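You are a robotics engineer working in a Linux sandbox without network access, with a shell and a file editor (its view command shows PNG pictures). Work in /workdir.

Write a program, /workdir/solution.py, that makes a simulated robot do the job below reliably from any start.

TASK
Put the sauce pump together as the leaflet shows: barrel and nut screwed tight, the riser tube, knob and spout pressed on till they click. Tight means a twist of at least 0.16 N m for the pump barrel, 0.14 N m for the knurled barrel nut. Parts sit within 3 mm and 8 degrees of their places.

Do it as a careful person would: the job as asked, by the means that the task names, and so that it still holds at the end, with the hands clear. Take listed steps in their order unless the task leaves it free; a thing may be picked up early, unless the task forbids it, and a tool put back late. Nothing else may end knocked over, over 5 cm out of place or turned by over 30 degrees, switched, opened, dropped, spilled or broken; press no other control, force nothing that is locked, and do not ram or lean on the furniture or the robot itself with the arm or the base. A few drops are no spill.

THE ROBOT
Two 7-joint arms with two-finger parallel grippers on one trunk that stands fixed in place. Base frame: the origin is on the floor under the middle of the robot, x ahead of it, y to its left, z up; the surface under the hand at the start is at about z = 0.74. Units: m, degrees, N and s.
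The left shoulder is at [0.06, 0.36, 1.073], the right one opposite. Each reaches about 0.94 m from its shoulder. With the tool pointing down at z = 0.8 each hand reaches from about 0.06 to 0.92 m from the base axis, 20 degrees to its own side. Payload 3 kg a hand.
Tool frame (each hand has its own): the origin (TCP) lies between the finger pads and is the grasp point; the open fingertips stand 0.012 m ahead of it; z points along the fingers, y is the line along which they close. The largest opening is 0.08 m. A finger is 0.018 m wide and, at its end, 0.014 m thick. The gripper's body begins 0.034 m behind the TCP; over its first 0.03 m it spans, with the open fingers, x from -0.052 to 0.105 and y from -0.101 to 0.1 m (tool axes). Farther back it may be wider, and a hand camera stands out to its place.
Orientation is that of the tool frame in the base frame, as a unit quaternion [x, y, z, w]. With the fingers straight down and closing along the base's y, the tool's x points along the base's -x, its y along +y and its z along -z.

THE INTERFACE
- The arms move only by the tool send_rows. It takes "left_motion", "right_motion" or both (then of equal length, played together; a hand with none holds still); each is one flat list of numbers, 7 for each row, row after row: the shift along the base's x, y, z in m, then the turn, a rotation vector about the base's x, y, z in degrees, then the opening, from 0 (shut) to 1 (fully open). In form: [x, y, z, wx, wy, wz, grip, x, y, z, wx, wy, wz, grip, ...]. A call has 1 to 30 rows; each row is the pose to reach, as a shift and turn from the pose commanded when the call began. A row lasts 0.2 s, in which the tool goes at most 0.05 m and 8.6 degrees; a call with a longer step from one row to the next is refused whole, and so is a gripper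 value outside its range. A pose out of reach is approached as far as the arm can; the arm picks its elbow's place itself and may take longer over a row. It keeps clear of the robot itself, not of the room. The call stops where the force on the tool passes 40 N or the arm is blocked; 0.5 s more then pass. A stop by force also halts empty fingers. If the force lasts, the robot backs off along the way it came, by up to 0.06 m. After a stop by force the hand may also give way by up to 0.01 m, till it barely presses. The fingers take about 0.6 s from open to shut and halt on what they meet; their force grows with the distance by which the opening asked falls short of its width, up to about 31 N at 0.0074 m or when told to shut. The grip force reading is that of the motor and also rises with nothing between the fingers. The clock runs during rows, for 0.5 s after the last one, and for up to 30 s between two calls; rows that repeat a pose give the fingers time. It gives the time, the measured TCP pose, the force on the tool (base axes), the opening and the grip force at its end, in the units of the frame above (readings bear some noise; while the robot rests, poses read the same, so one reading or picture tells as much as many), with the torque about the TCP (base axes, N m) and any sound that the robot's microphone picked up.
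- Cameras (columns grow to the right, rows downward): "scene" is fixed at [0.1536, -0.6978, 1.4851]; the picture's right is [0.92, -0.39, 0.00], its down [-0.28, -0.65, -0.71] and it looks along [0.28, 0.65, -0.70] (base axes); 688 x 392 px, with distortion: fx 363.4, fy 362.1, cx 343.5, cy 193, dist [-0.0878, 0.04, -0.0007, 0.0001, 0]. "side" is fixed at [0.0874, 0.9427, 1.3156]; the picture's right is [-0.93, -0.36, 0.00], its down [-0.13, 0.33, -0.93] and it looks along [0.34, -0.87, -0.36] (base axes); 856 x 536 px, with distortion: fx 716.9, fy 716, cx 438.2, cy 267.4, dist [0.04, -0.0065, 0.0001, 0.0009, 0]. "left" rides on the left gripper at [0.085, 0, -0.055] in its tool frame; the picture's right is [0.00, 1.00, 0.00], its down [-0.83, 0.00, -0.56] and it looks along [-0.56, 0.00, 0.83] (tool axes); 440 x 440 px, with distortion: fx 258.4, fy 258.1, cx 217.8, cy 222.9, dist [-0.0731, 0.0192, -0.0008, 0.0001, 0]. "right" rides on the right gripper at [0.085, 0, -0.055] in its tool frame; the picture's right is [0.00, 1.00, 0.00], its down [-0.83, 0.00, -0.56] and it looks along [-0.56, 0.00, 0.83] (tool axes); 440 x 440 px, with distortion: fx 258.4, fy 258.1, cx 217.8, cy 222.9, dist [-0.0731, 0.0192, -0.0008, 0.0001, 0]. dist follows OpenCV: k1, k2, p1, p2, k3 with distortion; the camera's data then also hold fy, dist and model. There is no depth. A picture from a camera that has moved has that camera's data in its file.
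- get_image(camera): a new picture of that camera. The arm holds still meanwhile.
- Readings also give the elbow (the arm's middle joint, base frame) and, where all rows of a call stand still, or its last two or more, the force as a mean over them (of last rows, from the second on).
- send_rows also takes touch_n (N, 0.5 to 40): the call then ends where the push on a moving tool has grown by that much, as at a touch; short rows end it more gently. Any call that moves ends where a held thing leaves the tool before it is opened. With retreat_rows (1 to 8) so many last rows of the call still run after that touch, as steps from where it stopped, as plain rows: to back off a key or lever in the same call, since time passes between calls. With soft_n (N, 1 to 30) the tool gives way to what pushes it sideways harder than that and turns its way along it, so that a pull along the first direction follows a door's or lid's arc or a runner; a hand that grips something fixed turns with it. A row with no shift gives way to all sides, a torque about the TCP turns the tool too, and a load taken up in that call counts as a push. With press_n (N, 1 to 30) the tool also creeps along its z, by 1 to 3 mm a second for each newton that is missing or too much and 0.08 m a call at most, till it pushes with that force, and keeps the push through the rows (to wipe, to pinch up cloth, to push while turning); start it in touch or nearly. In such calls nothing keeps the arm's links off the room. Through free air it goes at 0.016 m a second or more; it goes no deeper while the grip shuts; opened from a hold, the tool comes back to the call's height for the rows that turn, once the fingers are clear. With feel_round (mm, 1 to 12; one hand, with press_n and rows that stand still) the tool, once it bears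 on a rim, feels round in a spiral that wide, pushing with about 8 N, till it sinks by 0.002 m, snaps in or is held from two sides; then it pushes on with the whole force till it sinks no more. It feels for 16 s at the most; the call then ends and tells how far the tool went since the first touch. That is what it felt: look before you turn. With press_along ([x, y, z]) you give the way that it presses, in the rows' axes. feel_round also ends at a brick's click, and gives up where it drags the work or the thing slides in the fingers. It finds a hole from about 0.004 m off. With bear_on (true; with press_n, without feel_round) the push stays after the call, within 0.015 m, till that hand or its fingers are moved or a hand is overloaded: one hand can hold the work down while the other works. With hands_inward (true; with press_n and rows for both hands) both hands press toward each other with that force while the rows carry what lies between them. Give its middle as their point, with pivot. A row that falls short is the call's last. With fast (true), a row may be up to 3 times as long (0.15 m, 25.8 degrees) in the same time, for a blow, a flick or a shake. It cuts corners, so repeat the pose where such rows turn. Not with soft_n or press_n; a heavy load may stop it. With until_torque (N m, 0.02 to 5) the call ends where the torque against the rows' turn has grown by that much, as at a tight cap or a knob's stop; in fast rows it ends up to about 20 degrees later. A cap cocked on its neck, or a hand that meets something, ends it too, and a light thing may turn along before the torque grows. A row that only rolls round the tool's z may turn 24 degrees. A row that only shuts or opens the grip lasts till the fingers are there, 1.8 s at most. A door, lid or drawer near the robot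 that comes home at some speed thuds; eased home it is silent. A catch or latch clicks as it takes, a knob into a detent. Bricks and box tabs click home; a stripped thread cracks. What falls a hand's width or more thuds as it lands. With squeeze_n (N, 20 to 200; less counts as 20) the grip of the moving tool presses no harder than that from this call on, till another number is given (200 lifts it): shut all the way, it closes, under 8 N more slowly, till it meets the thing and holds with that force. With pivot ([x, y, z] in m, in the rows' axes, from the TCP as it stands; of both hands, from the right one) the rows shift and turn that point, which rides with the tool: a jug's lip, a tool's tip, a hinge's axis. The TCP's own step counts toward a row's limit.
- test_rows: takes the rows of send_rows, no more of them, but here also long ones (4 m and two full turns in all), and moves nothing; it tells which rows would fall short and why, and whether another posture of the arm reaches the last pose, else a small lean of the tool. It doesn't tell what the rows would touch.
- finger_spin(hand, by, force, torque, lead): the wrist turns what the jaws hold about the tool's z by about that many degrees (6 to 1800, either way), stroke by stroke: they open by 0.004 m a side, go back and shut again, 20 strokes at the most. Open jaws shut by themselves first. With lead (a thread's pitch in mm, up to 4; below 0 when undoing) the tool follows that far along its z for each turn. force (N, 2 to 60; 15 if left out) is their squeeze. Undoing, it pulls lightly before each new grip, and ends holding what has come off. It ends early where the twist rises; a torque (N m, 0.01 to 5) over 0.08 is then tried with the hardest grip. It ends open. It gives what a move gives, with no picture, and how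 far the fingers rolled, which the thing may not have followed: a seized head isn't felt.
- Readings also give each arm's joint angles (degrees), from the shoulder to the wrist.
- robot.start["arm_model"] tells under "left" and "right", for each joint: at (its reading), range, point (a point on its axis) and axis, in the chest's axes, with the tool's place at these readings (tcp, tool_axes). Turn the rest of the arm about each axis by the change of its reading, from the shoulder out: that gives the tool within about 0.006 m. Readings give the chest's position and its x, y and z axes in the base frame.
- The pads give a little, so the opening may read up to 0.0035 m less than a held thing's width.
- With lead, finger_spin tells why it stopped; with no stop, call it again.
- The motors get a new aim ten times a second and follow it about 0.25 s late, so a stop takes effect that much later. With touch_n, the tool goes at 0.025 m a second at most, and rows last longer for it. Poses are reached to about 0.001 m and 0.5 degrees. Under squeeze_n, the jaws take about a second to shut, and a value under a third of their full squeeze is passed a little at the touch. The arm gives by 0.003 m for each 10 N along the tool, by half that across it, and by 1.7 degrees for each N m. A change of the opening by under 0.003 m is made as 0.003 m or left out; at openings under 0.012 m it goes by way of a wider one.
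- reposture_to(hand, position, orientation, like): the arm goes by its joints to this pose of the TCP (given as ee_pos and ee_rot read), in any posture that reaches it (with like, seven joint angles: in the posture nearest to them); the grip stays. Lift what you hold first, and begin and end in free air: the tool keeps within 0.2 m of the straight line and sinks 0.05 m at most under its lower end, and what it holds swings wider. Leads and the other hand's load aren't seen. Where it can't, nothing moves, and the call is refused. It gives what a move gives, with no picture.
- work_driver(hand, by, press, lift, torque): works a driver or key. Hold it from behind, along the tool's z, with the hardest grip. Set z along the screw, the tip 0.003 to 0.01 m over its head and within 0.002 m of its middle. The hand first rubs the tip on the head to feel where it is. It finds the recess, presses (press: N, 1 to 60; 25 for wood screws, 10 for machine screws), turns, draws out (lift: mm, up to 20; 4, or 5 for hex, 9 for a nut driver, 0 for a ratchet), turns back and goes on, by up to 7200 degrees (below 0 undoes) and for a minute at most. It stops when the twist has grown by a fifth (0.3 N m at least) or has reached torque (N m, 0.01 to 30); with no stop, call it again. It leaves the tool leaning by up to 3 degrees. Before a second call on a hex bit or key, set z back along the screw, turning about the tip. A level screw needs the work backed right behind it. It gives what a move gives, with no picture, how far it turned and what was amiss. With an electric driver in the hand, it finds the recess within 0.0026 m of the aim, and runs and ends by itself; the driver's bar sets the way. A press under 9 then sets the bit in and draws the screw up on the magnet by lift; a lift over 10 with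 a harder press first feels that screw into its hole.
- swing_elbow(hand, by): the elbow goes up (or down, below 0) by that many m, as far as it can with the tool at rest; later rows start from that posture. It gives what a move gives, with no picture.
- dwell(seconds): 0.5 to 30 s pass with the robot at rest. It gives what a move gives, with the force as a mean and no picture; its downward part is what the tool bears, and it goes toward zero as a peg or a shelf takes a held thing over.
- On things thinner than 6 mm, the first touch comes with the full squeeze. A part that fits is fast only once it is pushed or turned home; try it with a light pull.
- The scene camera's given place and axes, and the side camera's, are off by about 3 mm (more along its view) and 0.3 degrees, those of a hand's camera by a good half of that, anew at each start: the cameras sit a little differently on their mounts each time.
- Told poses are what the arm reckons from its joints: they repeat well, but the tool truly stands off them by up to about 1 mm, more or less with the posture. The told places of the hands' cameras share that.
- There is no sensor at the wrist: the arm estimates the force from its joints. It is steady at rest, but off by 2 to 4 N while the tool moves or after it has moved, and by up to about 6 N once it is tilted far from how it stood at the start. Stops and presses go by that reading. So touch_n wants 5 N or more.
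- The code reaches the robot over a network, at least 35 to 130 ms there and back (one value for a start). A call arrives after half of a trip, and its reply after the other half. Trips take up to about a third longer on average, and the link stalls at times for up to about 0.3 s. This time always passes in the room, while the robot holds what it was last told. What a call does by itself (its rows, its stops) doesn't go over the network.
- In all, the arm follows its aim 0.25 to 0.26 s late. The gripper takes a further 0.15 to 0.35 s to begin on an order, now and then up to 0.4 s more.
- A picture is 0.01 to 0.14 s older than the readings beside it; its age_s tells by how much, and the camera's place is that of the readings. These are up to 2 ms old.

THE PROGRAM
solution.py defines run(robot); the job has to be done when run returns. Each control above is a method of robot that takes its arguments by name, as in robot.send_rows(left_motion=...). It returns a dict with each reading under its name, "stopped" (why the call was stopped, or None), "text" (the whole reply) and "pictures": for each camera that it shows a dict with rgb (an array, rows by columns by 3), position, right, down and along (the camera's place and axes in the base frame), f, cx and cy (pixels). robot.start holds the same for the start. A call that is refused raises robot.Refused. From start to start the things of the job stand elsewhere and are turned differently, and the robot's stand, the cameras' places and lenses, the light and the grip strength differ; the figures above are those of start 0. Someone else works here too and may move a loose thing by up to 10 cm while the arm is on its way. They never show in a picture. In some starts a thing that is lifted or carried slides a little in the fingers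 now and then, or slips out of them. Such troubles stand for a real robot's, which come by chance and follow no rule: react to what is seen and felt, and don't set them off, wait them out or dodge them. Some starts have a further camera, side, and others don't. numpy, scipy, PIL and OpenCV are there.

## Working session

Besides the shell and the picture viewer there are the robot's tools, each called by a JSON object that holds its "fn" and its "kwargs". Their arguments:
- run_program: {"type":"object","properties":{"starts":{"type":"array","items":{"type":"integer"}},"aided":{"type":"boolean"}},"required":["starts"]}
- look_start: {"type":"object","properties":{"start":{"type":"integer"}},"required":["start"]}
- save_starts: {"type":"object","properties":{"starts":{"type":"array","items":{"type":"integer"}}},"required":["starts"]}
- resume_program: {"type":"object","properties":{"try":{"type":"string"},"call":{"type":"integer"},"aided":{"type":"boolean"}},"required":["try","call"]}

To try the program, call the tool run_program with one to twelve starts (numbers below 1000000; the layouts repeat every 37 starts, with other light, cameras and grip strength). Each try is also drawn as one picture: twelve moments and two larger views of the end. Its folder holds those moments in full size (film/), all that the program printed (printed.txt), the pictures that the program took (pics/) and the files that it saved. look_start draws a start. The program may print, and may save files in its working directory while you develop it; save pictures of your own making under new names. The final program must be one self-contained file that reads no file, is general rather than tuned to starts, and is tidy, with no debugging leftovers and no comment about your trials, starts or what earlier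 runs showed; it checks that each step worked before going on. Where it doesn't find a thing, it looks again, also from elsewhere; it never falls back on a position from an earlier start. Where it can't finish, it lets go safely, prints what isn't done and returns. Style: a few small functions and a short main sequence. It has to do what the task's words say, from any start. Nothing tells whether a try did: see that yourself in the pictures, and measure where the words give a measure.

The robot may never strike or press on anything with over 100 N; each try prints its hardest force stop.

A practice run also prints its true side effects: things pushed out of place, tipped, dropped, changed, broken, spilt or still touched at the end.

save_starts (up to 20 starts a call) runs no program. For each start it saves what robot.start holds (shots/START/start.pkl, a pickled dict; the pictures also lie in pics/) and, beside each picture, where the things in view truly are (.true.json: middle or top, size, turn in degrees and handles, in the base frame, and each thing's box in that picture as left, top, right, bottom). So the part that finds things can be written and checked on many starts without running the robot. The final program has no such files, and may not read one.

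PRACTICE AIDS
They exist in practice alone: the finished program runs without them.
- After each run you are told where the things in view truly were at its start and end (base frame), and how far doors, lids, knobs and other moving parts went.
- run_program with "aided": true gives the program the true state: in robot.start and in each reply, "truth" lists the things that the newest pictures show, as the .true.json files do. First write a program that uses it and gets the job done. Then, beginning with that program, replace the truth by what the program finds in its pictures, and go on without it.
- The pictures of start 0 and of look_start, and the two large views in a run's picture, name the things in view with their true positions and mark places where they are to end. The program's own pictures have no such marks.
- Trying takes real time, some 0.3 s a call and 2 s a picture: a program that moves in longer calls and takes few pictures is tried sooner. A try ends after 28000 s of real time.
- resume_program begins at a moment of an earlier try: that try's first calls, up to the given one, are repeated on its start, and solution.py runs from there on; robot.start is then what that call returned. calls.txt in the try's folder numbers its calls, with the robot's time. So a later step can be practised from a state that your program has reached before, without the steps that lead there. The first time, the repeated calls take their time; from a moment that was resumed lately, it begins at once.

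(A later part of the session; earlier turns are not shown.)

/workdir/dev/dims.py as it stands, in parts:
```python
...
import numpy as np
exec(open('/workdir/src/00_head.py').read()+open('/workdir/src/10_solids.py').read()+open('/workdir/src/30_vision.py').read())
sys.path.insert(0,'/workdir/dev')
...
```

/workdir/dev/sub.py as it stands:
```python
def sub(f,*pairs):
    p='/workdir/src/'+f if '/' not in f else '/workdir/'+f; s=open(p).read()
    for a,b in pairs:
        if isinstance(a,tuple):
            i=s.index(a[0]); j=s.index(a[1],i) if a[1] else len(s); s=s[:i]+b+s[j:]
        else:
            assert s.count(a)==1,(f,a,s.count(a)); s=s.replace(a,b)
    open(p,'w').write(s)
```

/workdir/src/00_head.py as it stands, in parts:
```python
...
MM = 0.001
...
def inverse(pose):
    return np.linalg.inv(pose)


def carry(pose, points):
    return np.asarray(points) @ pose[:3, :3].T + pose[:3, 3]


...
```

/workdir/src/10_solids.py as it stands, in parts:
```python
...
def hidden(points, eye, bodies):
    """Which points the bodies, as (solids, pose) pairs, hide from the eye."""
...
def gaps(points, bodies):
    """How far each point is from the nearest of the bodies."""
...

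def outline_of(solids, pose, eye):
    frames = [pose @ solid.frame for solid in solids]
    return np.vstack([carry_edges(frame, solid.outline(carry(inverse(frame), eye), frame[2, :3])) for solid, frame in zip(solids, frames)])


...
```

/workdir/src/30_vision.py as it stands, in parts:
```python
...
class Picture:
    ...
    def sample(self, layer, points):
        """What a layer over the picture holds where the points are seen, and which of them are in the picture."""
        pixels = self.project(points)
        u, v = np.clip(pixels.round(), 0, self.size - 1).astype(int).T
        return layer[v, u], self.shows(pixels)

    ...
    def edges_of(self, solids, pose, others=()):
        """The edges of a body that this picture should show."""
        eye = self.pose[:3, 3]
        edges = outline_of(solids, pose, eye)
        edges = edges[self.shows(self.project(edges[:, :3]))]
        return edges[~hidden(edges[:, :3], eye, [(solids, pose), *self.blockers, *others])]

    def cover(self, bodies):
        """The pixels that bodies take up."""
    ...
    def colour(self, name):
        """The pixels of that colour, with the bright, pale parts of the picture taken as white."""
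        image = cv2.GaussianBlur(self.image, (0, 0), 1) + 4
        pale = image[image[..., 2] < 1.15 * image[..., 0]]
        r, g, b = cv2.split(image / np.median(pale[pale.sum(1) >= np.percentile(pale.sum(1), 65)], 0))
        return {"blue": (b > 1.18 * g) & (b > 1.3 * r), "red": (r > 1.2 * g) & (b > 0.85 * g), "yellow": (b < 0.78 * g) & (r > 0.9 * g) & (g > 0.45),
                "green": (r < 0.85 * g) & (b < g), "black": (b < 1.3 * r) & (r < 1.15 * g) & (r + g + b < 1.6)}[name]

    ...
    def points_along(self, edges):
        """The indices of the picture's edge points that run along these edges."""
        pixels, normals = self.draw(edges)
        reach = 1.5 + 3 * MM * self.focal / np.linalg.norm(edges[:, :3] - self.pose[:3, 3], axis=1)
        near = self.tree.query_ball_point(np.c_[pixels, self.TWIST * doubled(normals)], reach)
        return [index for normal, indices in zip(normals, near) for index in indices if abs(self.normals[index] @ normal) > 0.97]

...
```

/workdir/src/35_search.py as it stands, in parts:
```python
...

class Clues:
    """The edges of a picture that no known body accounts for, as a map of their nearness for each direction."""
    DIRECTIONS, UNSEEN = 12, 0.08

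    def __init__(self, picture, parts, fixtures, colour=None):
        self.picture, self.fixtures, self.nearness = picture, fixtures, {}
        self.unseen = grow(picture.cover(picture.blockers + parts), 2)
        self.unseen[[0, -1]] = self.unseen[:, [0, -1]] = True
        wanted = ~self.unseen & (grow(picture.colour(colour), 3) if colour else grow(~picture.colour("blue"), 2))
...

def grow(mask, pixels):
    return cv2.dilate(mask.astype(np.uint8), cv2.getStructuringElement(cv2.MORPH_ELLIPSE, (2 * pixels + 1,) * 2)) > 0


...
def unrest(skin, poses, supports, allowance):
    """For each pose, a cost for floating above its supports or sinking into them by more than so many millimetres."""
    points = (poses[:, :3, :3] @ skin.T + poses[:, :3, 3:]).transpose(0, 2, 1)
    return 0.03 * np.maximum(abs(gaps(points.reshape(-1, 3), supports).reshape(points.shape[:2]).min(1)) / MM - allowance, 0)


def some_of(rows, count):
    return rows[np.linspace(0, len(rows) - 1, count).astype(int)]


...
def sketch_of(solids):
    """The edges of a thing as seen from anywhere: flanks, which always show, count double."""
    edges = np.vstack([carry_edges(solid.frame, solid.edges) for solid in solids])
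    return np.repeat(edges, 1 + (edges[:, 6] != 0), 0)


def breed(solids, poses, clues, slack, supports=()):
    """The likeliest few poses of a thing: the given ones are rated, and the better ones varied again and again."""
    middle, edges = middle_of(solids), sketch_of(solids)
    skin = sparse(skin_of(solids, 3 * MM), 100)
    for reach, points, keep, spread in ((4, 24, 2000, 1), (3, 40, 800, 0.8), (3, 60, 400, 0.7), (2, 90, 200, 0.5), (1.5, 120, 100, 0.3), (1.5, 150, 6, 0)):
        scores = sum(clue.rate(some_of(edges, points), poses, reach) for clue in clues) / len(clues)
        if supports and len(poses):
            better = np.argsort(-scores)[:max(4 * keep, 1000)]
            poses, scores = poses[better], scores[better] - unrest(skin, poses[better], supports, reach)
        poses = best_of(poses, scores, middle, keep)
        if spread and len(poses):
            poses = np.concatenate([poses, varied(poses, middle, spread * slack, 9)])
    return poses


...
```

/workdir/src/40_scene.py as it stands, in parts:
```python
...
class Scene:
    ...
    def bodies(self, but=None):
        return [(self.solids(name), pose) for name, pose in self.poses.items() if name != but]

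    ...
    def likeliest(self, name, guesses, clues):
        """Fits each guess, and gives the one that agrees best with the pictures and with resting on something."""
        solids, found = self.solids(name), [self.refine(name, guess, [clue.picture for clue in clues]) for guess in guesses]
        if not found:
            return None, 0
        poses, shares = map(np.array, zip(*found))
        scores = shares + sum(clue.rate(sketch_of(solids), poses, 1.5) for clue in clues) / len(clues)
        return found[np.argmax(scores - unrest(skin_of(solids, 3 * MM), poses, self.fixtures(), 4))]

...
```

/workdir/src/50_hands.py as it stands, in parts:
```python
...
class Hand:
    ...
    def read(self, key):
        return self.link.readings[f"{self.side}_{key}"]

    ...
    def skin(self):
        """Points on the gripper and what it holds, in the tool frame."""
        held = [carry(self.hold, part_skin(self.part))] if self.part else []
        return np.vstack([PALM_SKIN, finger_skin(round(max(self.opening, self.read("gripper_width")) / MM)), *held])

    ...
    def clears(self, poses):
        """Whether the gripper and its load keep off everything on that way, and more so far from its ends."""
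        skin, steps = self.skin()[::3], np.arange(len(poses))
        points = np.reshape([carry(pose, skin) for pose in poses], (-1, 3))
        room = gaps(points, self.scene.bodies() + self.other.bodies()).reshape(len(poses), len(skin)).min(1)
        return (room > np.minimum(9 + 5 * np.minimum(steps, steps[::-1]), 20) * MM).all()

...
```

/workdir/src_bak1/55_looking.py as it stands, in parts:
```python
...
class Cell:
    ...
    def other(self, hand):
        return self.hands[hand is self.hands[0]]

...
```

{"fn": "run_program", "kwargs": {"starts": [114,115,116,117,120,132,133,134,135,136,137,138], "aided": true}}

```text
start 114: the program ran to its end; ended at 1289 s after 526 calls; force stops 0; side effects: none; picture: runs/041_start114/film.png
truly, at the start (base frame, m): valve block middle [0.604, -0.007, 0.764], turned -82.0 degrees; large valve ball middle [0.54, 0.215, 0.771], turned -90.0 degrees; small valve ball middle [0.54, 0.145, 0.767], turned -90.0 degrees; barrel seal middle [0.545, 0.283, 0.764], turned -90.0 degrees; pump lid middle [0.755, -0.225, 0.772], turned -90.0 degrees; return spring middle [0.596, 0.206, 0.78], turned 167.0 degrees; plunger middle [0.492, 0.366, 0.794], turned -14.0 degrees; portion collar middle [0.502, -0.213, 0.759], turned 174.0 degrees; portion collar middle [0.56, -0.22, 0.759], turned 35.0 degrees; pump barrel middle [0.755, 0.275, 0.798], turned -90.0 degrees; riser tube middle [0.716, 0.181, 0.768], turned -138.0 degrees; knurled barrel nut middle [0.627, -0.164, 0.762], turned 11.0 degrees; plunger knob middle [0.537, -0.145, 0.765], turned -2.0 degrees; sauce spout middle [0.605, -0.367, 0.754], turned -101.0 degrees; lid board middle [0.655, -0.225, 0.752], turned -90.0 degrees; sauce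 pump leaflet middle [0.942, -0.088, 0.873], turned -92.0 degrees
truly, at the end (base frame, m): valve block middle [0.602, -0.008, 0.764], turned -82.0 degrees; large valve ball middle [0.598, 0.015, 0.757], turned -157.0 degrees; small valve ball middle [0.609, -0.05, 0.76], turned -98.0 degrees; barrel seal middle [0.598, 0.016, 0.773], turned -164.0 degrees; pump lid middle [0.603, -0.012, 0.857], turned -82.0 degrees; return spring middle [0.599, 0.016, 0.797], turned 111.0 degrees; plunger middle [0.599, 0.016, 0.879], turned -39.0 degrees; portion collar middle [0.599, 0.016, 0.878], turned 150.0 degrees; portion collar middle [0.599, 0.016, 0.89], turned 35.0 degrees; pump barrel middle [0.599, 0.016, 0.821], turned -95.0 degrees; riser tube middle [0.608, -0.049, 0.839], turned 8.0 degrees; knurled barrel nut middle [0.599, 0.016, 0.863], turned -22.0 degrees; plunger knob middle [0.599, 0.016, 0.935], turned -16.0 degrees; sauce spout middle [0.568, -0.055, 0.914], turned -81.0 degrees
The pump is assembled.

start 115: the simulator could not run this start; take another

start 116: the simulator could not run this start; take another

start 117: the program ran to its end; ended at 1250 s after 553 calls; force stops 0; side effects: none; picture: runs/041_start117/film.png
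truly, at the start (base frame, m): valve block middle [0.635, -0.049, 0.764], turned -99.0 degrees; large valve ball middle [0.54, 0.165, 0.771], turned -90.0 degrees; small valve ball middle [0.54, 0.095, 0.767], turned -90.0 degrees; barrel seal middle [0.545, 0.233, 0.764], turned -90.0 degrees; pump lid middle [0.762, -0.281, 0.772], turned -87.0 degrees; return spring middle [0.589, 0.15, 0.78], turned 121.0 degrees; plunger middle [0.475, 0.289, 0.794], turned 96.0 degrees; portion collar middle [0.473, -0.26, 0.746], turned 166.0 degrees; portion collar middle [0.61, -0.32, 0.759], turned -127.0 degrees; pump barrel middle [0.755, 0.225, 0.798], turned -90.0 degrees; riser tube middle [0.755, 0.115, 0.821], turned -90.0 degrees; knurled barrel nut middle [0.662, -0.209, 0.762], turned -96.0 degrees; plunger knob middle [0.542, -0.216, 0.765], turned -58.0 degrees; sauce spout middle [0.521, -0.396, 0.76], turned -123.0 degrees; barrel board middle [0.655, 0.165, 0.757], turned -90.0 degrees; lid board middle [0.663, -0.287, 0.752], turned -87.0 degrees
truly, at the end (base frame, m): valve block middle [0.634, -0.048, 0.764], turned -100.0 degrees; large valve ball middle [0.639, -0.025, 0.757], turned -149.0 degrees; small valve ball middle [0.628, -0.09, 0.76], turned -116.0 degrees; barrel seal middle [0.638, -0.025, 0.773], turned -104.0 degrees; pump lid middle [0.635, -0.053, 0.857], turned -100.0 degrees; return spring middle [0.639, -0.024, 0.797], turned 131.0 degrees; plunger middle [0.639, -0.025, 0.879], turned 90.0 degrees; portion collar middle [0.639, -0.025, 0.878], turned -99.0 degrees; portion collar middle [0.639, -0.025, 0.89], turned -144.0 degrees; pump barrel middle [0.639, -0.025, 0.821], turned -97.0 degrees; riser tube middle [0.627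, -0.09, 0.839], turned -134.0 degrees; knurled barrel nut middle [0.639, -0.025, 0.863], turned -167.0 degrees; plunger knob middle [0.639, -0.025, 0.935], turned 23.0 degrees; sauce spout middle [0.588, -0.082, 0.914], turned -101.0 degrees
The pump is assembled.

start 120: the program ran to its end; ended at 1317 s after 536 calls; force stops 1, the hardest at 40 N; side effects: none; picture: runs/041_start120/film.png
truly, at the start (base frame, m): valve block middle [0.467, -0.167, 0.764], turned -96.0 degrees; large valve ball middle [0.44, 0.065, 0.771], turned -90.0 degrees; small valve ball middle [0.44, -0.005, 0.767], turned -90.0 degrees; barrel seal middle [0.445, 0.133, 0.764], turned -90.0 degrees; pump lid middle [0.655, -0.375, 0.772], turned -90.0 degrees; return spring middle [0.384, 0.207, 0.767], turned 130.0 degrees; plunger middle [0.54, 0.115, 0.807], turned -90.0 degrees; portion collar middle [0.402, -0.39, 0.759], turned -121.0 degrees; portion collar middle [0.485, -0.402, 0.759], turned 93.0 degrees; pump barrel middle [0.655, 0.125, 0.798], turned -90.0 degrees; riser tube middle [0.624, 0.034, 0.768], turned 132.0 degrees; knurled barrel nut middle [0.545, -0.31, 0.762], turned -90.0 degrees; plunger knob middle [0.473, -0.306, 0.765], turned -61.0 degrees; sauce spout middle [0.512, -0.538, 0.749], turned 132.0 degrees; lid board middle [0.555, -0.375, 0.752], turned -90.0 degrees; barrel board middle [0.555, 0.065, 0.757], turned -90.0 degrees
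truly, at the end (base frame, m): valve block middle [0.462, -0.163, 0.764], turned -97.0 degrees; large valve ball middle [0.464, -0.14, 0.757], turned -76.0 degrees; small valve ball middle [0.456, -0.204, 0.76], turned -125.0 degrees; barrel seal middle [0.465, -0.139, 0.773], turned -143.0 degrees; pump lid middle [0.461, -0.168, 0.857], turned -97.0 degrees; return spring middle [0.464, -0.139, 0.797], turned 151.0 degrees; plunger middle [0.464, -0.14, 0.879], turned -124.0 degrees; portion collar middle [0.465, -0.139, 0.878], turned -108.0 degrees; portion collar middle [0.465, -0.139, 0.89], turned 109.0 degrees; pump barrel middle [0.465, -0.139, 0.821], turned -126.0 degrees; riser tube middle [0.457, -0.205, 0.839], turned 148.0 degrees; knurled barrel nut middle [0.465, -0.139, 0.863], turned -26.0 degrees; plunger knob middle [0.464, -0.14, 0.935], turned -82.0 degrees; sauce spout middle [0.417, -0.2, 0.914], turned -97.0 degrees; lid board middle [0.555, -0.375, 0.752], turned -90.0 degrees
Trying again: the seal is not seen in its place.
Trying again: the left hand missed the riser: 1 mm short, 7 mm open.
The pump is assembled.

start 132: the simulator could not run this start; take another

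start 133: the program ran to its end; ended at 1292 s after 512 calls; force stops 0; side effects: none; picture: runs/041_start133/film.png
truly, at the start (base frame, m): valve block middle [0.563, -0.055, 0.764], turned -89.0 degrees; large valve ball middle [0.44, 0.165, 0.771], turned -90.0 degrees; small valve ball middle [0.44, 0.095, 0.767], turned -90.0 degrees; barrel seal middle [0.445, 0.233, 0.764], turned -90.0 degrees; pump lid middle [0.655, -0.275, 0.772], turned -90.0 degrees; return spring middle [0.562, 0.139, 0.78], turned -106.0 degrees; plunger middle [0.414, 0.302, 0.794], turned -88.0 degrees; portion collar middle [0.52, -0.285, 0.759], turned -90.0 degrees; portion collar middle [0.449, -0.261, 0.759], turned -160.0 degrees; pump barrel middle [0.655, 0.225, 0.798], turned -90.0 degrees; riser tube middle [0.626, 0.129, 0.768], turned 175.0 degrees; knurled barrel nut middle [0.545, -0.21, 0.762], turned -90.0 degrees; plunger knob middle [0.414, -0.2, 0.765], turned 132.0 degrees; sauce spout middle [0.38, -0.336, 0.754], turned 3.0 degrees; lid board middle [0.555, -0.275, 0.752], turned -90.0 degrees; barrel board middle [0.555, 0.165, 0.757], turned -90.0 degrees
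truly, at the end (base frame, m): valve block middle [0.552, -0.051, 0.764], turned -114.0 degrees; large valve ball middle [0.562, -0.028, 0.757], turned -138.0 degrees; small valve ball middle [0.534, -0.089, 0.76], turned -95.0 degrees; barrel seal middle [0.561, -0.029, 0.773], turned -171.0 degrees; pump lid middle [0.55, -0.055, 0.857], turned -114.0 degrees; return spring middle [0.562, -0.03, 0.797], turned -107.0 degrees; plunger middle [0.562, -0.029, 0.879], turned -159.0 degrees; portion collar middle [0.562, -0.029, 0.878], turned -50.0 degrees; portion collar middle [0.562, -0.029, 0.89], turned -169.0 degrees; pump barrel middle [0.562, -0.029, 0.821], turned -151.0 degrees; riser tube middle [0.535, -0.09, 0.839], turned 46.0 degrees; knurled barrel nut middle [0.562, -0.029, 0.863], turned -138.0 degrees; plunger knob middle [0.562, -0.029, 0.935], turned 126.0 degrees; sauce spout middle [0.38, -0.336, 0.754], turned 3.0 degrees; lid board middle [0.555, -0.275, 0.752], turned -90.0 degrees
Trying again: the nut did not get tight.
Trying again: there is no way to grasp the spout.
Trying again: there is no way to grasp the spout.
Trying again: there is no way to grasp the spout.
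Trying again: there is no way to grasp the spout.
Trying again: there is no way to grasp the spout.
Trying again: there is no way to grasp the spout.
Trying again: there is no way to grasp the spout.
Trying again: there is no way to grasp the spout.
Stopped: the spout is not in its place after 8 tries. Not done: spout

start 134: the simulator could not run this start; take another

start 135: the simulator could not run this start; take another

start 136: the simulator could not run this start; take another

start 137: the program did not end by itself; ended at 36 s after 22 calls; force stops 0; side effects: none; picture: runs/041_start137/film.png
truly, at the start (base frame, m): valve block middle [0.647, -0.002, 0.764], turned -97.0 degrees; large valve ball middle [0.59, 0.215, 0.771], turned -90.0 degrees; small valve ball middle [0.59, 0.145, 0.767], turned -90.0 degrees; barrel seal middle [0.595, 0.283, 0.764], turned -90.0 degrees; pump lid middle [0.799, -0.233, 0.772], turned -90.0 degrees; return spring middle [0.632, 0.204, 0.78], turned -97.0 degrees; plunger middle [0.743, 0.188, 0.807], turned 52.0 degrees; portion collar middle [0.68, -0.249, 0.759], turned 22.0 degrees; portion collar middle [0.511, -0.252, 0.746], turned -155.0 degrees; pump barrel middle [0.805, 0.275, 0.798], turned -90.0 degrees; riser tube middle [0.845, 0.169, 0.768], turned -77.0 degrees; knurled barrel nut middle [0.689, -0.169, 0.762], turned -90.0 degrees; plunger knob middle [0.57, -0.171, 0.765], turned 83.0 degrees; sauce spout middle [0.707, -0.36, 0.76], turned -23.0 degrees; lid board middle [0.699, -0.234, 0.752], turned -90.0 degrees; barrel board middle [0.705, 0.215, 0.757], turned -90.0 degrees
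truly, at the end (base frame, m): valve block middle [0.647, -0.002, 0.764], turned -97.0 degrees; large valve ball middle [0.59, 0.215, 0.771], turned -90.0 degrees; small valve ball middle [0.59, 0.145, 0.767], turned -90.0 degrees; barrel seal middle [0.595, 0.283, 0.764], turned -90.0 degrees; pump lid middle [0.799, -0.233, 0.772], turned -90.0 degrees; return spring middle [0.632, 0.204, 0.78], turned -97.0 degrees; plunger middle [0.743, 0.188, 0.807], turned 52.0 degrees; portion collar middle [0.68, -0.249, 0.759], turned 22.0 degrees; portion collar middle [0.511, -0.252, 0.746], turned -155.0 degrees; pump barrel middle [0.805, 0.275, 0.798], turned -90.0 degrees; riser tube middle [0.845, 0.169, 0.768], turned -77.0 degrees; knurled barrel nut middle [0.689, -0.169, 0.762], turned -90.0 degrees; plunger knob middle [0.57, -0.171, 0.765], turned 83.0 degrees; sauce spout middle [0.707, -0.36, 0.76], turned -23.0 degrees; lid board middle [0.699, -0.234, 0.752], turned -90.0 degrees; sauce pump leaflet middle [0.997, 0.011, 0.873], turned -88.0 degrees

start 138: the simulator could not run this start; take another
```

```bash
cd /workdir; cat > dev/sum.sh <<'E'
#!/bin/bash
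for d in /workdir/runs/$1_start*; do echo "--- $(basename $d)"; grep -E '!!|REFUSED|POSTURE|reposture off|thud|crack' $d/log.txt | cut -c1-170; done
E
chmod +x dev/sum.sh; dev/sum.sh 041
```

```text
--- 041_start114
[525 1284s 2207r] !! The pump is assembled.
--- 041_start115
--- 041_start116
--- 041_start117
[552 1245s 2186r] !! The pump is assembled.
--- 041_start120
[96 235s 975r] !! Trying again: the seal is not seen in its place.
[196 502s 1256r]    reposture off right [ 28.  -1.   0. 144.  -0.  37. -45.] [8.6, -1.2, 19.9, 143.9, 0.9, 37.2, -45.7]
[211 550s 1306r] !! Trying again: the left hand missed the riser: 1 mm short, 7 mm open.
[535 1312s 2208r] !! The pump is assembled.
--- 041_start132
--- 041_start133
[370 952s 1804r] !! Trying again: the nut did not get tight.
[476 1172s 2071r] !! Trying again: there is no way to grasp the spout.
[481 1188s 2086r] !! Trying again: there is no way to grasp the spout.
[486 1203s 2105r] !! Trying again: there is no way to grasp the spout.
[491 1220s 2122r] !! Trying again: there is no way to grasp the spout.
[496 1236s 2138r] !! Trying again: there is no way to grasp the spout.
[501 1252s 2154r] !! Trying again: there is no way to grasp the spout.
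[506 1267s 2170r] !! Trying again: there is no way to grasp the spout.
[511 1283s 2185r] !! Trying again: there is no way to grasp the spout.
[511 1283s 2185r] !! Stopped: the spout is not in its place after 8 tries. Not done: spout
--- 041_start134
--- 041_start135
--- 041_start136
--- 041_start137
--- 041_start138
```

```bash
cd /workdir; for s in 115 116 132 134 135 136 137 138; do echo "--- $s"; ls runs/041_start$s | tr '\n' ' '; tail -3 runs/041_start$s/log.txt | cut -c1-150; tail -3 runs/041_start$s/printed.txt; done; free -m; cat /sys/fs/cgroup/memory.max /sys/fs/cgroup/memory.peak /sys/fs/cgroup/memory.events 2>/dev/null; df -h /workdir /tmp; du -sh runs; dmesg 2>/dev/null | tail -5; ps aux --sort=-rss | head -5
```

```text
--- 115
log.txt pics printed.txt solution.py [22 36s 452r]  find barrel 0.33 share 0.54 err [-0.2  0.4 -1.3] tilt 0.0/0
[22 36s 508r]  find plunger 0.33 share 0.66 err [ 0.   0.  -0.5] tilt 0.0/0
[22 36s 568r]  find spring 0.33 share 0.39 err [ 0.  -0.3  0.1] tilt 0.0/0
--- 116
log.txt pics printed.txt solution.py [22 36s 445r]  find barrel 0.33 share 0.52 err [ 0.7  0.7 -0. ] tilt 0.0/0
[22 36s 503r]  find plunger 0.33 share 0.62 err [1.  0.7 0.2] tilt 0.1/0
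[22 36s 564r]  find spring 0.33 share 0.38 err [0.9 0.6 1.6] tilt 0.0/0
--- 132
log.txt pics printed.txt solution.py [22 38s 556r]  find small ball 0.33 share 0.45 err [-1.7 -1.  -0.4] tilt 0.0/0
[22 38s 592r]  find yellow collar 0.33 share 0.59 err [-0.1 -0.6 -1. ] tilt 0.0/0
[22 38s 625r]  find green collar 0.33 share 0.75 err [-0.3 -0.4 -1.5] tilt 0.0/0
--- 134
log.txt pics printed.txt solution.py [22 37s 566r]  find small ball 0.33 share 0.49 err [0.1 0.2 1.7] tilt 0.0/0
[22 37s 605r]  find yellow collar 0.33 share 0.64 err [-0.2 -0.5 -1.8] tilt 0.0/0
[22 37s 642r]  find green collar 0.33 share 0.58 err [-1.1  0.3 -3.2] tilt 50.4/48
--- 135
log.txt pics printed.txt solution.py [22 37s 573r]  find yellow collar 0.33 share 0.68 err [-0.  -0.1  0. ] tilt 0.0/0
[22 37s 610r]  find green collar 0.33 share 0.75 err [-0.2 -0.  -0.2] tilt 0.0/0
[22 37s 672r]  find lid 0.33 share 0.64 err [ 0.3 -0.1 -0.9] tilt 0.0/0 yaw 0.1
--- 136
log.txt pics printed.txt solution.py [22 38s 442r]  find barrel 0.33 share 0.43 err [ 0.  -0.1 -1.9] tilt 0.0/0
[22 38s 505r]  find plunger 0.33 share 0.47 err [-1.6  1.2 -1.9] tilt 0.0/0
[22 38s 568r]  find spring 0.33 share 0.33 err [-1.  -0.5  0.1] tilt 0.0/0
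--- 137
calls.txt film film.png log.txt pics printed.txt solution.py [22 36s 71r]  find barrel 0.33 share 0.51 err [-0.2 -0.1 -1. ] tilt 0.0/0
[22 36s 97r]  find plunger 0.33 share 0.59 err [-0.2 -0.5 -0.4] tilt 0.0/0
[22 36s 132r]  find spring 0.33 share 0.36 err [-0.7 -1.   1.3] tilt 0.0/0
--- 138
log.txt pics printed.txt solution.py [22 38s 447r]  find barrel 0.33 share 0.54 err [ 0.3  0.5 -1.7] tilt 0.0/0
[22 38s 509r]  find plunger 0.33 share 0.61 err [-0.9  1.2 -1.5] tilt 0.0/0
[22 38s 566r]  find spring 0.33 share 0.38 err [ 0.   2.3 -0.6] tilt 0.0/0
               total        used        free      shared  buff/cache   available
Mem:            3984         361        3575          13         274        3623
Swap:              0           0           0
Filesystem      Size  Used Avail Use% Mounted on
/dev/vda        252G  3.4G   78G   5% /
/dev/vda        252G  3.4G   78G   5% /
1.8G	runs
USER       PID %CPU %MEM    VSZ   RSS TTY      STAT START   TIME COMMAND
root         1  0.4  0.3  66520 14216 ?        S<Ll 10:02   2:39 /process_api --firecracker-init --addr 0.0.0.0:2024 --max-ws-buffer-size 32768 --block-local-connections --log-vsock-port 5002 --control-vsock-port 5001 --listen-vsock-port 2024 --tcp-readiness-only --auth-required
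agent      381  0.0  0.1   7112  4228 ?        R    19:22   0:00 ps aux --sort=-rss
agent      445  0.0  0.0   6124  3608 ?        Ss   10:02   0:00 bash /dev/fd/3
```

```bash
cd /workdir; python3 - <<'E'
exec(open('dev/sub.py').read())
sub('35_search.py',
(('class Clues:','def grow('),'''def in_batches(function, poses):
    return np.concatenate([function(batch) for batch in np.array_split(poses, len(poses) // 1000 + 1)])


class Clues:
    """The edges of a picture that no known body accounts for, as a map of their distance for each direction."""
    DIRECTIONS, UNSEEN, STEPS_PER_PIXEL = 12, 0.08, 16

    def __init__(self, picture, parts, fixtures, colour=None):
        self.picture, self.fixtures, self.chances = picture, fixtures, {}
        self.unseen = grow(picture.cover(picture.blockers + parts), 2)
        self.unseen[[0, -1]] = self.unseen[:, [0, -1]] = True
        wanted = ~self.unseen & (grow(picture.colour(colour), 3) if colour else grow(~picture.colour("blue"), 2))
        u, v = np.clip(picture.points.round(), 0, picture.size - 1).astype(int).T
        keep = wanted[v, u] & (picture.strengths > 0.6)
        for solids, pose in fixtures * (not colour):
            keep[picture.points_along(picture.edges_of(solids[:1], pose))] = False
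        direction = np.arctan2(picture.normals[:, 1], picture.normals[:, 0]) / np.pi * self.DIRECTIONS
        gaps_by_direction = []
        for index in range(self.DIRECTIONS):
            alike = keep & (abs((direction - index + self.DIRECTIONS / 2) % self.DIRECTIONS - self.DIRECTIONS / 2) < 1.1)
            blank = np.ones(wanted.shape, np.uint8)
            blank[v[alike], u[alike]] = 0
            gaps_by_direction.append(cv2.distanceTransform(blank, cv2.DIST_L2, 3).clip(0, 1000))
        self.nearest = np.where(self.unseen, -1, np.min(gaps_by_direction, 0))
        self.gaps = np.array([np.where(self.unseen, 255, gap * self.STEPS_PER_PIXEL).clip(0, 255).astype(np.uint8) for gap in gaps_by_direction])

    def vote(self, places, radius):
        """For each place: whether an edge shows within the radius of it, and whether it is in view at all."""
        eye = self.picture.pose[:3, 3]
        gap, shown = self.picture.sample(self.nearest, places)
        shown &= (gap >= 0) & ~hidden(places, eye, [(solids[:1], pose) for solids, pose in self.fixtures])
        return shown & (gap < 4 + radius * self.picture.focal / np.linalg.norm(places - eye, axis=1)), shown

    def rate(self, edges, poses, reach):
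        """For each pose, how much nearer its edges lie to like ones of the picture than chance would have it."""
        nearness = np.exp(-(np.arange(256) / self.STEPS_PER_PIXEL / reach) ** 2 / 2)
        if reach not in self.chances:
            self.chances[reach] = np.where(self.unseen, -self.UNSEEN, 0.8 * cv2.blur(sum(nearness[gap] for gap in self.gaps) / self.DIRECTIONS, (9, 9)))
        picture, edges = self.picture, edges.astype(np.float32)
        local = (inverse(picture.pose) @ poses).astype(np.float32)
        x, y, z = (local[:, i, :3] @ edges[:, :3].T + local[:, i, 3:] for i in range(3))
        tx, ty, tz = (local[:, i, :3] @ edges[:, 3:6].T for i in range(3))
        z = np.maximum(z, np.float32(0.01))
        normal = np.arctan2(x * tz - tx * z, ty * z - y * tz)
        scale = np.float32(picture.focal) / z
        u, v = (np.clip(scale * (a + edges[:, 6] * b) + np.float32(c + 0.5), 0, int(n - 1)).astype(np.int32)
                for a, b, c, n in zip((x, y), (np.cos(normal), np.sin(normal)), picture.centre, picture.size))
        direction = (normal * np.float32(self.DIRECTIONS / np.pi) + np.float32(self.DIRECTIONS + 0.5)).astype(np.int32) % self.DIRECTIONS
        return (nearness[self.gaps[direction, v, u]] - self.chances[reach][v, u]).mean(1)


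def rating(clues, edges, poses, reach):
    return in_batches(lambda batch: sum(clue.rate(edges, batch, reach) for clue in clues), poses) / len(clues)


'''),
('''        scores = sum(clue.rate(some_of(edges, points), poses, reach) for clue in clues) / len(clues)
''','''        scores = rating(clues, some_of(edges, points), poses, reach)
'''),
('''    points = (poses[:, :3, :3] @ skin.T + poses[:, :3, 3:]).transpose(0, 2, 1)
    return 0.03 * np.maximum(abs(gaps(points.reshape(-1, 3), supports).reshape(points.shape[:2]).min(1)) / MM - allowance, 0)
''','''    return 0.03 * np.maximum(abs(in_batches(lambda batch: least_gaps(skin, batch, supports), poses)) / MM - allowance, 0)
'''))
sub('40_scene.py',
('''scores = shares + sum(clue.rate(sketch_of(solids), poses, 1.5) for clue in clues) / len(clues)''','''scores = shares + rating(clues, sketch_of(solids), poses, 1.5)'''))
sub('10_solids.py',
('''def outline_of(''','''def least_gaps(points, poses, bodies):
    """For each pose of the points, how near the nearest of them is to the bodies."""
    poses = np.reshape(poses, (-1, 4, 4))
    carried = (poses[:, :3, :3] @ points.T + poses[:, :3, 3:]).transpose(0, 2, 1)
    return gaps(carried.reshape(-1, 3), bodies).reshape(carried.shape[:2]).min(1)


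def outline_of('''))
sub('50_hands.py',
('''        skin, steps = self.skin()[::3], np.arange(len(poses))
        points = np.reshape([carry(pose, skin) for pose in poses], (-1, 3))
        room = gaps(points, self.scene.bodies() + self.other.bodies()).reshape(len(poses), len(skin)).min(1)
''','''        room, steps = least_gaps(self.skin()[::3], poses, self.scene.bodies() + self.other.bodies()), np.arange(len(poses))
'''))
E
python3 dev/mem.py 041_start114; awk '/== nut/,/== yellow/' runs/041_start133/log.txt | grep -v -E "jaws" | cut -c1-150
```

```text
start (83, 83)
block 5 3.1 (125, 186) 0.54 err [-2.3 -0.9 -1.1] tilt 0.0/0
seal 5 2.9 (111, 186) 0.64 err [-1.  -0.1 -2.1] tilt 0.0/0
barrel 5 5.3 (123, 186) 0.54 err [-0.1 -1.  -2. ] tilt 0.0/0
plunger 5 4.1 (123, 186) 0.62 err [-0.4  0.6 -1.2] tilt 0.0/0
spring 5 4.4 (112, 186) 0.42 err [-1.  -0.5 -0.9] tilt 0.0/0
riser 5 4.0 (112, 186) 0.37 err [-2.  -0.7 -2.3] tilt 87.7/86
large ball 5 2.5 (112, 186) 0.56 err [-2.8 -0.1 -1.6] tilt 0.0/0
small ball 5 2.6 (123, 186) 0.54 err [-2.4 -0.8 -0.8] tilt 0.0/0
yellow collar 5 2.8 (134, 200) 0.68 err [-0.6  0.6 -1.3] tilt 0.0/0
green collar 5 2.6 (164, 200) 0.72 err [-0.6  0.4 -1.6] tilt 0.0/0
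lid 5 4.1 (134, 200) 0.65 err [-0.2 -0.3 -1.7] tilt 0.0/0
knob 5 2.8 (134, 200) 0.7 err [-0.3  0.7 -1. ] tilt 0.0/0
nut 5 3.3 (134, 200) 0.7 err [-0.2  0.3 -1.9] tilt 0.0/0
spout 5 4.3 (134, 201) 0.53 err [-1.8  0.1 -1.8] tilt 174.8/174
leaflet 1.8200490474700928 (145, 202) 0.5816774797610085
[292 741s 1534r] == nut
[297 755s 1546r]  find nut 0.04 share 0.49 err [-0.6  0.6 -1.4] tilt 0.0/0
[297 755s 1550r]  pick nut right [ 0.544 -0.209  0.772] lean [-0.  0.] yaw 97 final cost 1.33 crowd 2.67
[299 766s 1558r]   refine pick nut 3 share 0.49 err [-0.5  0.7 -1.5] tilt 0.0/0
[299 766s 1558r]   refine pick nut 1 share 0.49 err [-0.4  1.4 -2.1] tilt 0.0/0
[302 772s 1562r]   creep left 0.41 z 771.9 calls 1 F [-0.1, -0.1, -1.7]
[305 776s 1569r]   hold nut share 0.43 moved(tool) [-0.62 -0.02 -0.23] turned 0.19 err [-0.5  1.3 -2.1] tilt 0.3/0
[307 782s 1580r]   hold nut share 0.42 moved(tool) [ 0.24 -0.06 -0.32] turned 0.23 err [-0.4  1.1 -1.3] tilt 0.3/0
[307 782s 1581r]   fit measure_block share 0.57 moved [0.74 0.82 0.25] turned 0.23 err [-1.  -0.5 -0.7] tilt 0.0/0 yaw 0.1
[310 792s 1593r]   creep left 0.05 z 902.3 calls 1 F [0.4, 1.2, -2.1]
[310 792s 1593r]   lowered True right [ 0.561 -0.031  0.902] lean [0. 0.] yaw 73 [23, 22, 10, 116, -5, 43, -36]
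[312 795s 1602r]  stroke nut right [ 0.557 -0.029  0.876] lean [-13. -42.] yaw 162 24 camz 0.69 [[ 41.  17.   0. 128. -78.  38. -55.]]
[314 809s 1611r]   creep left 0.13 z 875.7 calls 1 F [-2.1, 0.6, -1.4]
[315 809s 1613r]   fit measure_block share 0.51 moved [0.41 0.03 0.24] turned 0.08 err [-0.6 -0.4 -0.5] tilt 0.0/0 yaw 0.1
[320 825s 1636r]   TW asked 1104.0 turned 126.0 twist -0.06
[321 825s 1638r]   fit measure_block share 0.52 moved [0.14 0.18 0.22] turned 0.05 err [-0.5 -0.3 -0.3] tilt 0.0/0 yaw 0.0
[326 841s 1658r]   TW asked 978.0 turned 126.0 twist 0.0
[327 841s 1659r]   fit measure_block share 0.52 moved [-0.37  0.3   0.12] turned 0.0 err [-0.8  0.  -0.2] tilt 0.0/0 yaw 0.0
[332 857s 1676r]   TW asked 852.0 turned 126.0 twist -0.08
[333 857s 1678r]   fit measure_block share 0.52 moved [-0.18  0.27 -0.15] turned 0.04 err [-1.   0.3 -0.3] tilt 0.0/0 yaw 0.1
[338 873s 1698r]   TW asked 726.0 turned 126.0 twist 0.04
[339 873s 1699r]   fit measure_block share 0.51 moved [ 0.09  0.02 -0.01] turned 0.07 err [-0.9  0.3 -0.3] tilt 0.0/0 yaw 0.1
[344 888s 1717r]   TW asked 600.0 turned 126.0 twist -0.01
[345 888s 1719r]   fit measure_block share 0.49 moved [ 0.07  0.12 -0.17] turned 0.02 err [-0.8  0.5 -0.5] tilt 0.0/0 yaw 0.1
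[350 904s 1736r]   TW asked 474.0 turned 126.0 twist -0.02
[351 904s 1738r]   fit measure_block share 0.49 moved [ 0.13 -0.15 -0.05] turned 0.04 err [-0.7  0.3 -0.6] tilt 0.0/0 yaw 0.1
[356 920s 1757r]   TW asked 348.0 turned 126.0 twist -0.05
[357 920s 1759r]   fit measure_block share 0.5 moved [ 0.14  0.17 -0.03] turned 0.01 err [-0.6  0.5 -0.6] tilt 0.0/0 yaw 0.1
[362 936s 1781r]   TW asked 222.0 turned 126.0 twist 0.01
[363 936s 1782r]   fit measure_block share 0.49 moved [-0.44 -0.02  0.19] turned 0.13 err [-1.1  0.5 -0.4] tilt 0.0/0 yaw -0.1
[368 949s 1801r]   TW asked 96.0 turned 96.0 twist 0.64
[369 949s 1803r]   fit measure_block share 0.2 moved [0.17 0.55 0.09] turned 10.37 err [ 2.7 -0.6 -0.3] tilt 0.0/0 yaw 9.6
[370 952s 1804r] !! Trying again: the nut did not get tight.
[376 963s 1818r]   fit measure_block share 0.25 moved [ 0.37  0.59 -0.02] turned 12.09 err [ 2.2 -0.4 -0.4] tilt 0.0/0 yaw 7.8
[376 963s 1821r]  stroke nut right [ 0.559 -0.026  0.876] lean [-33. -29.] yaw 132 24 camz 0.69 [[ 47.  26.   0. 112. -53.  61. -50.]]
[378 977s 1830r]   creep left 0.01 z 875.9 calls 1 F [0.1, 0.9, 1.1]
[379 977s 1832r]   fit measure_block share 0.46 moved [-0.16 -0.15 -0.4 ] turned 6.97 err [-0.8  0.2 -0.8] tilt 0.0/0 yaw 0.9
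[382 983s 1839r]    reply: ['stopped in row 3 (right hand): the torque grew by the amount asked; the commanded pose is now the measured one']
[385 988s 1849r]   TW asked 24.0 turned 12.0 twist 0.79
[386 988s 1851r]   fit measure_block share 0.42 moved [0.05 0.68 0.03] turned 5.52 err [-0.9  0.8 -0.8] tilt 0.0/0 yaw -0.7
[389 994s 1857r]    reply: ['stopped in row 2 (right hand): the torque grew by the amount asked; the commanded pose is now the measured one']
[392 998s 1863r]   TW asked 24.0 turned 6.0 twist 0.54
[395 1003s 1869r]   fit measure_block share 0.51 moved [-0.29 -0.13  0.38] turned 0.66 err [-0.9  0.5 -0.4] tilt 0.0/0 yaw 0.0
[395 1003s 1869r]   sits nut share 0.51 off [ 0.24 -0.45 -0.19] err [-0.8  0.2 -0.6] tilt 0.0/0
[395 1003s 1869r]  done nut err [-1.   0.6 -0.4] tilt 0.0/0
[395 1003s 1869r] == yellow collar
```

```bash
cd /workdir && wc -l src/*.py && cat dev/mk.sh && cat dev/sum.sh && ls runs | tail -20
```

```text
  114 src/00_head.py
  226 src/10_solids.py
   91 src/20_parts.py
  153 src/30_vision.py
  156 src/35_search.py
  100 src/40_scene.py
   70 src/45_arms.py
  240 src/50_hands.py
  154 src/55_looking.py
  173 src/60_grasps.py
  210 src/70_steps.py
   66 src/90_main.py
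 1753 total
#!/bin/bash
# mk.sh final | mk.sh [python lines appended after the debug layer]
cd /workdir
if [ "$1" = final ]; then cat src/*.py > solution.py; else (cat src/*.py dev/debug.py; for l in "$@"; do echo "$l"; done) > solution.py; fi
python3 -c "exec(compile(open('solution.py').read(),'s','exec'))" && wc -l solution.py
#!/bin/bash
for d in /workdir/runs/$1_start*; do echo "--- $(basename $d)"; grep -E '!!|REFUSED|POSTURE|reposture off|thud|crack' $d/log.txt | cut -c1-170; done
035_start20
035_start7
036_start16
037_start19
038_start16
039_start16
040_start74
040_start76
041_start114
041_start115
041_start116
041_start117
041_start120
041_start132
041_start133
041_start134
041_start135
041_start136
041_start137
041_start138
```

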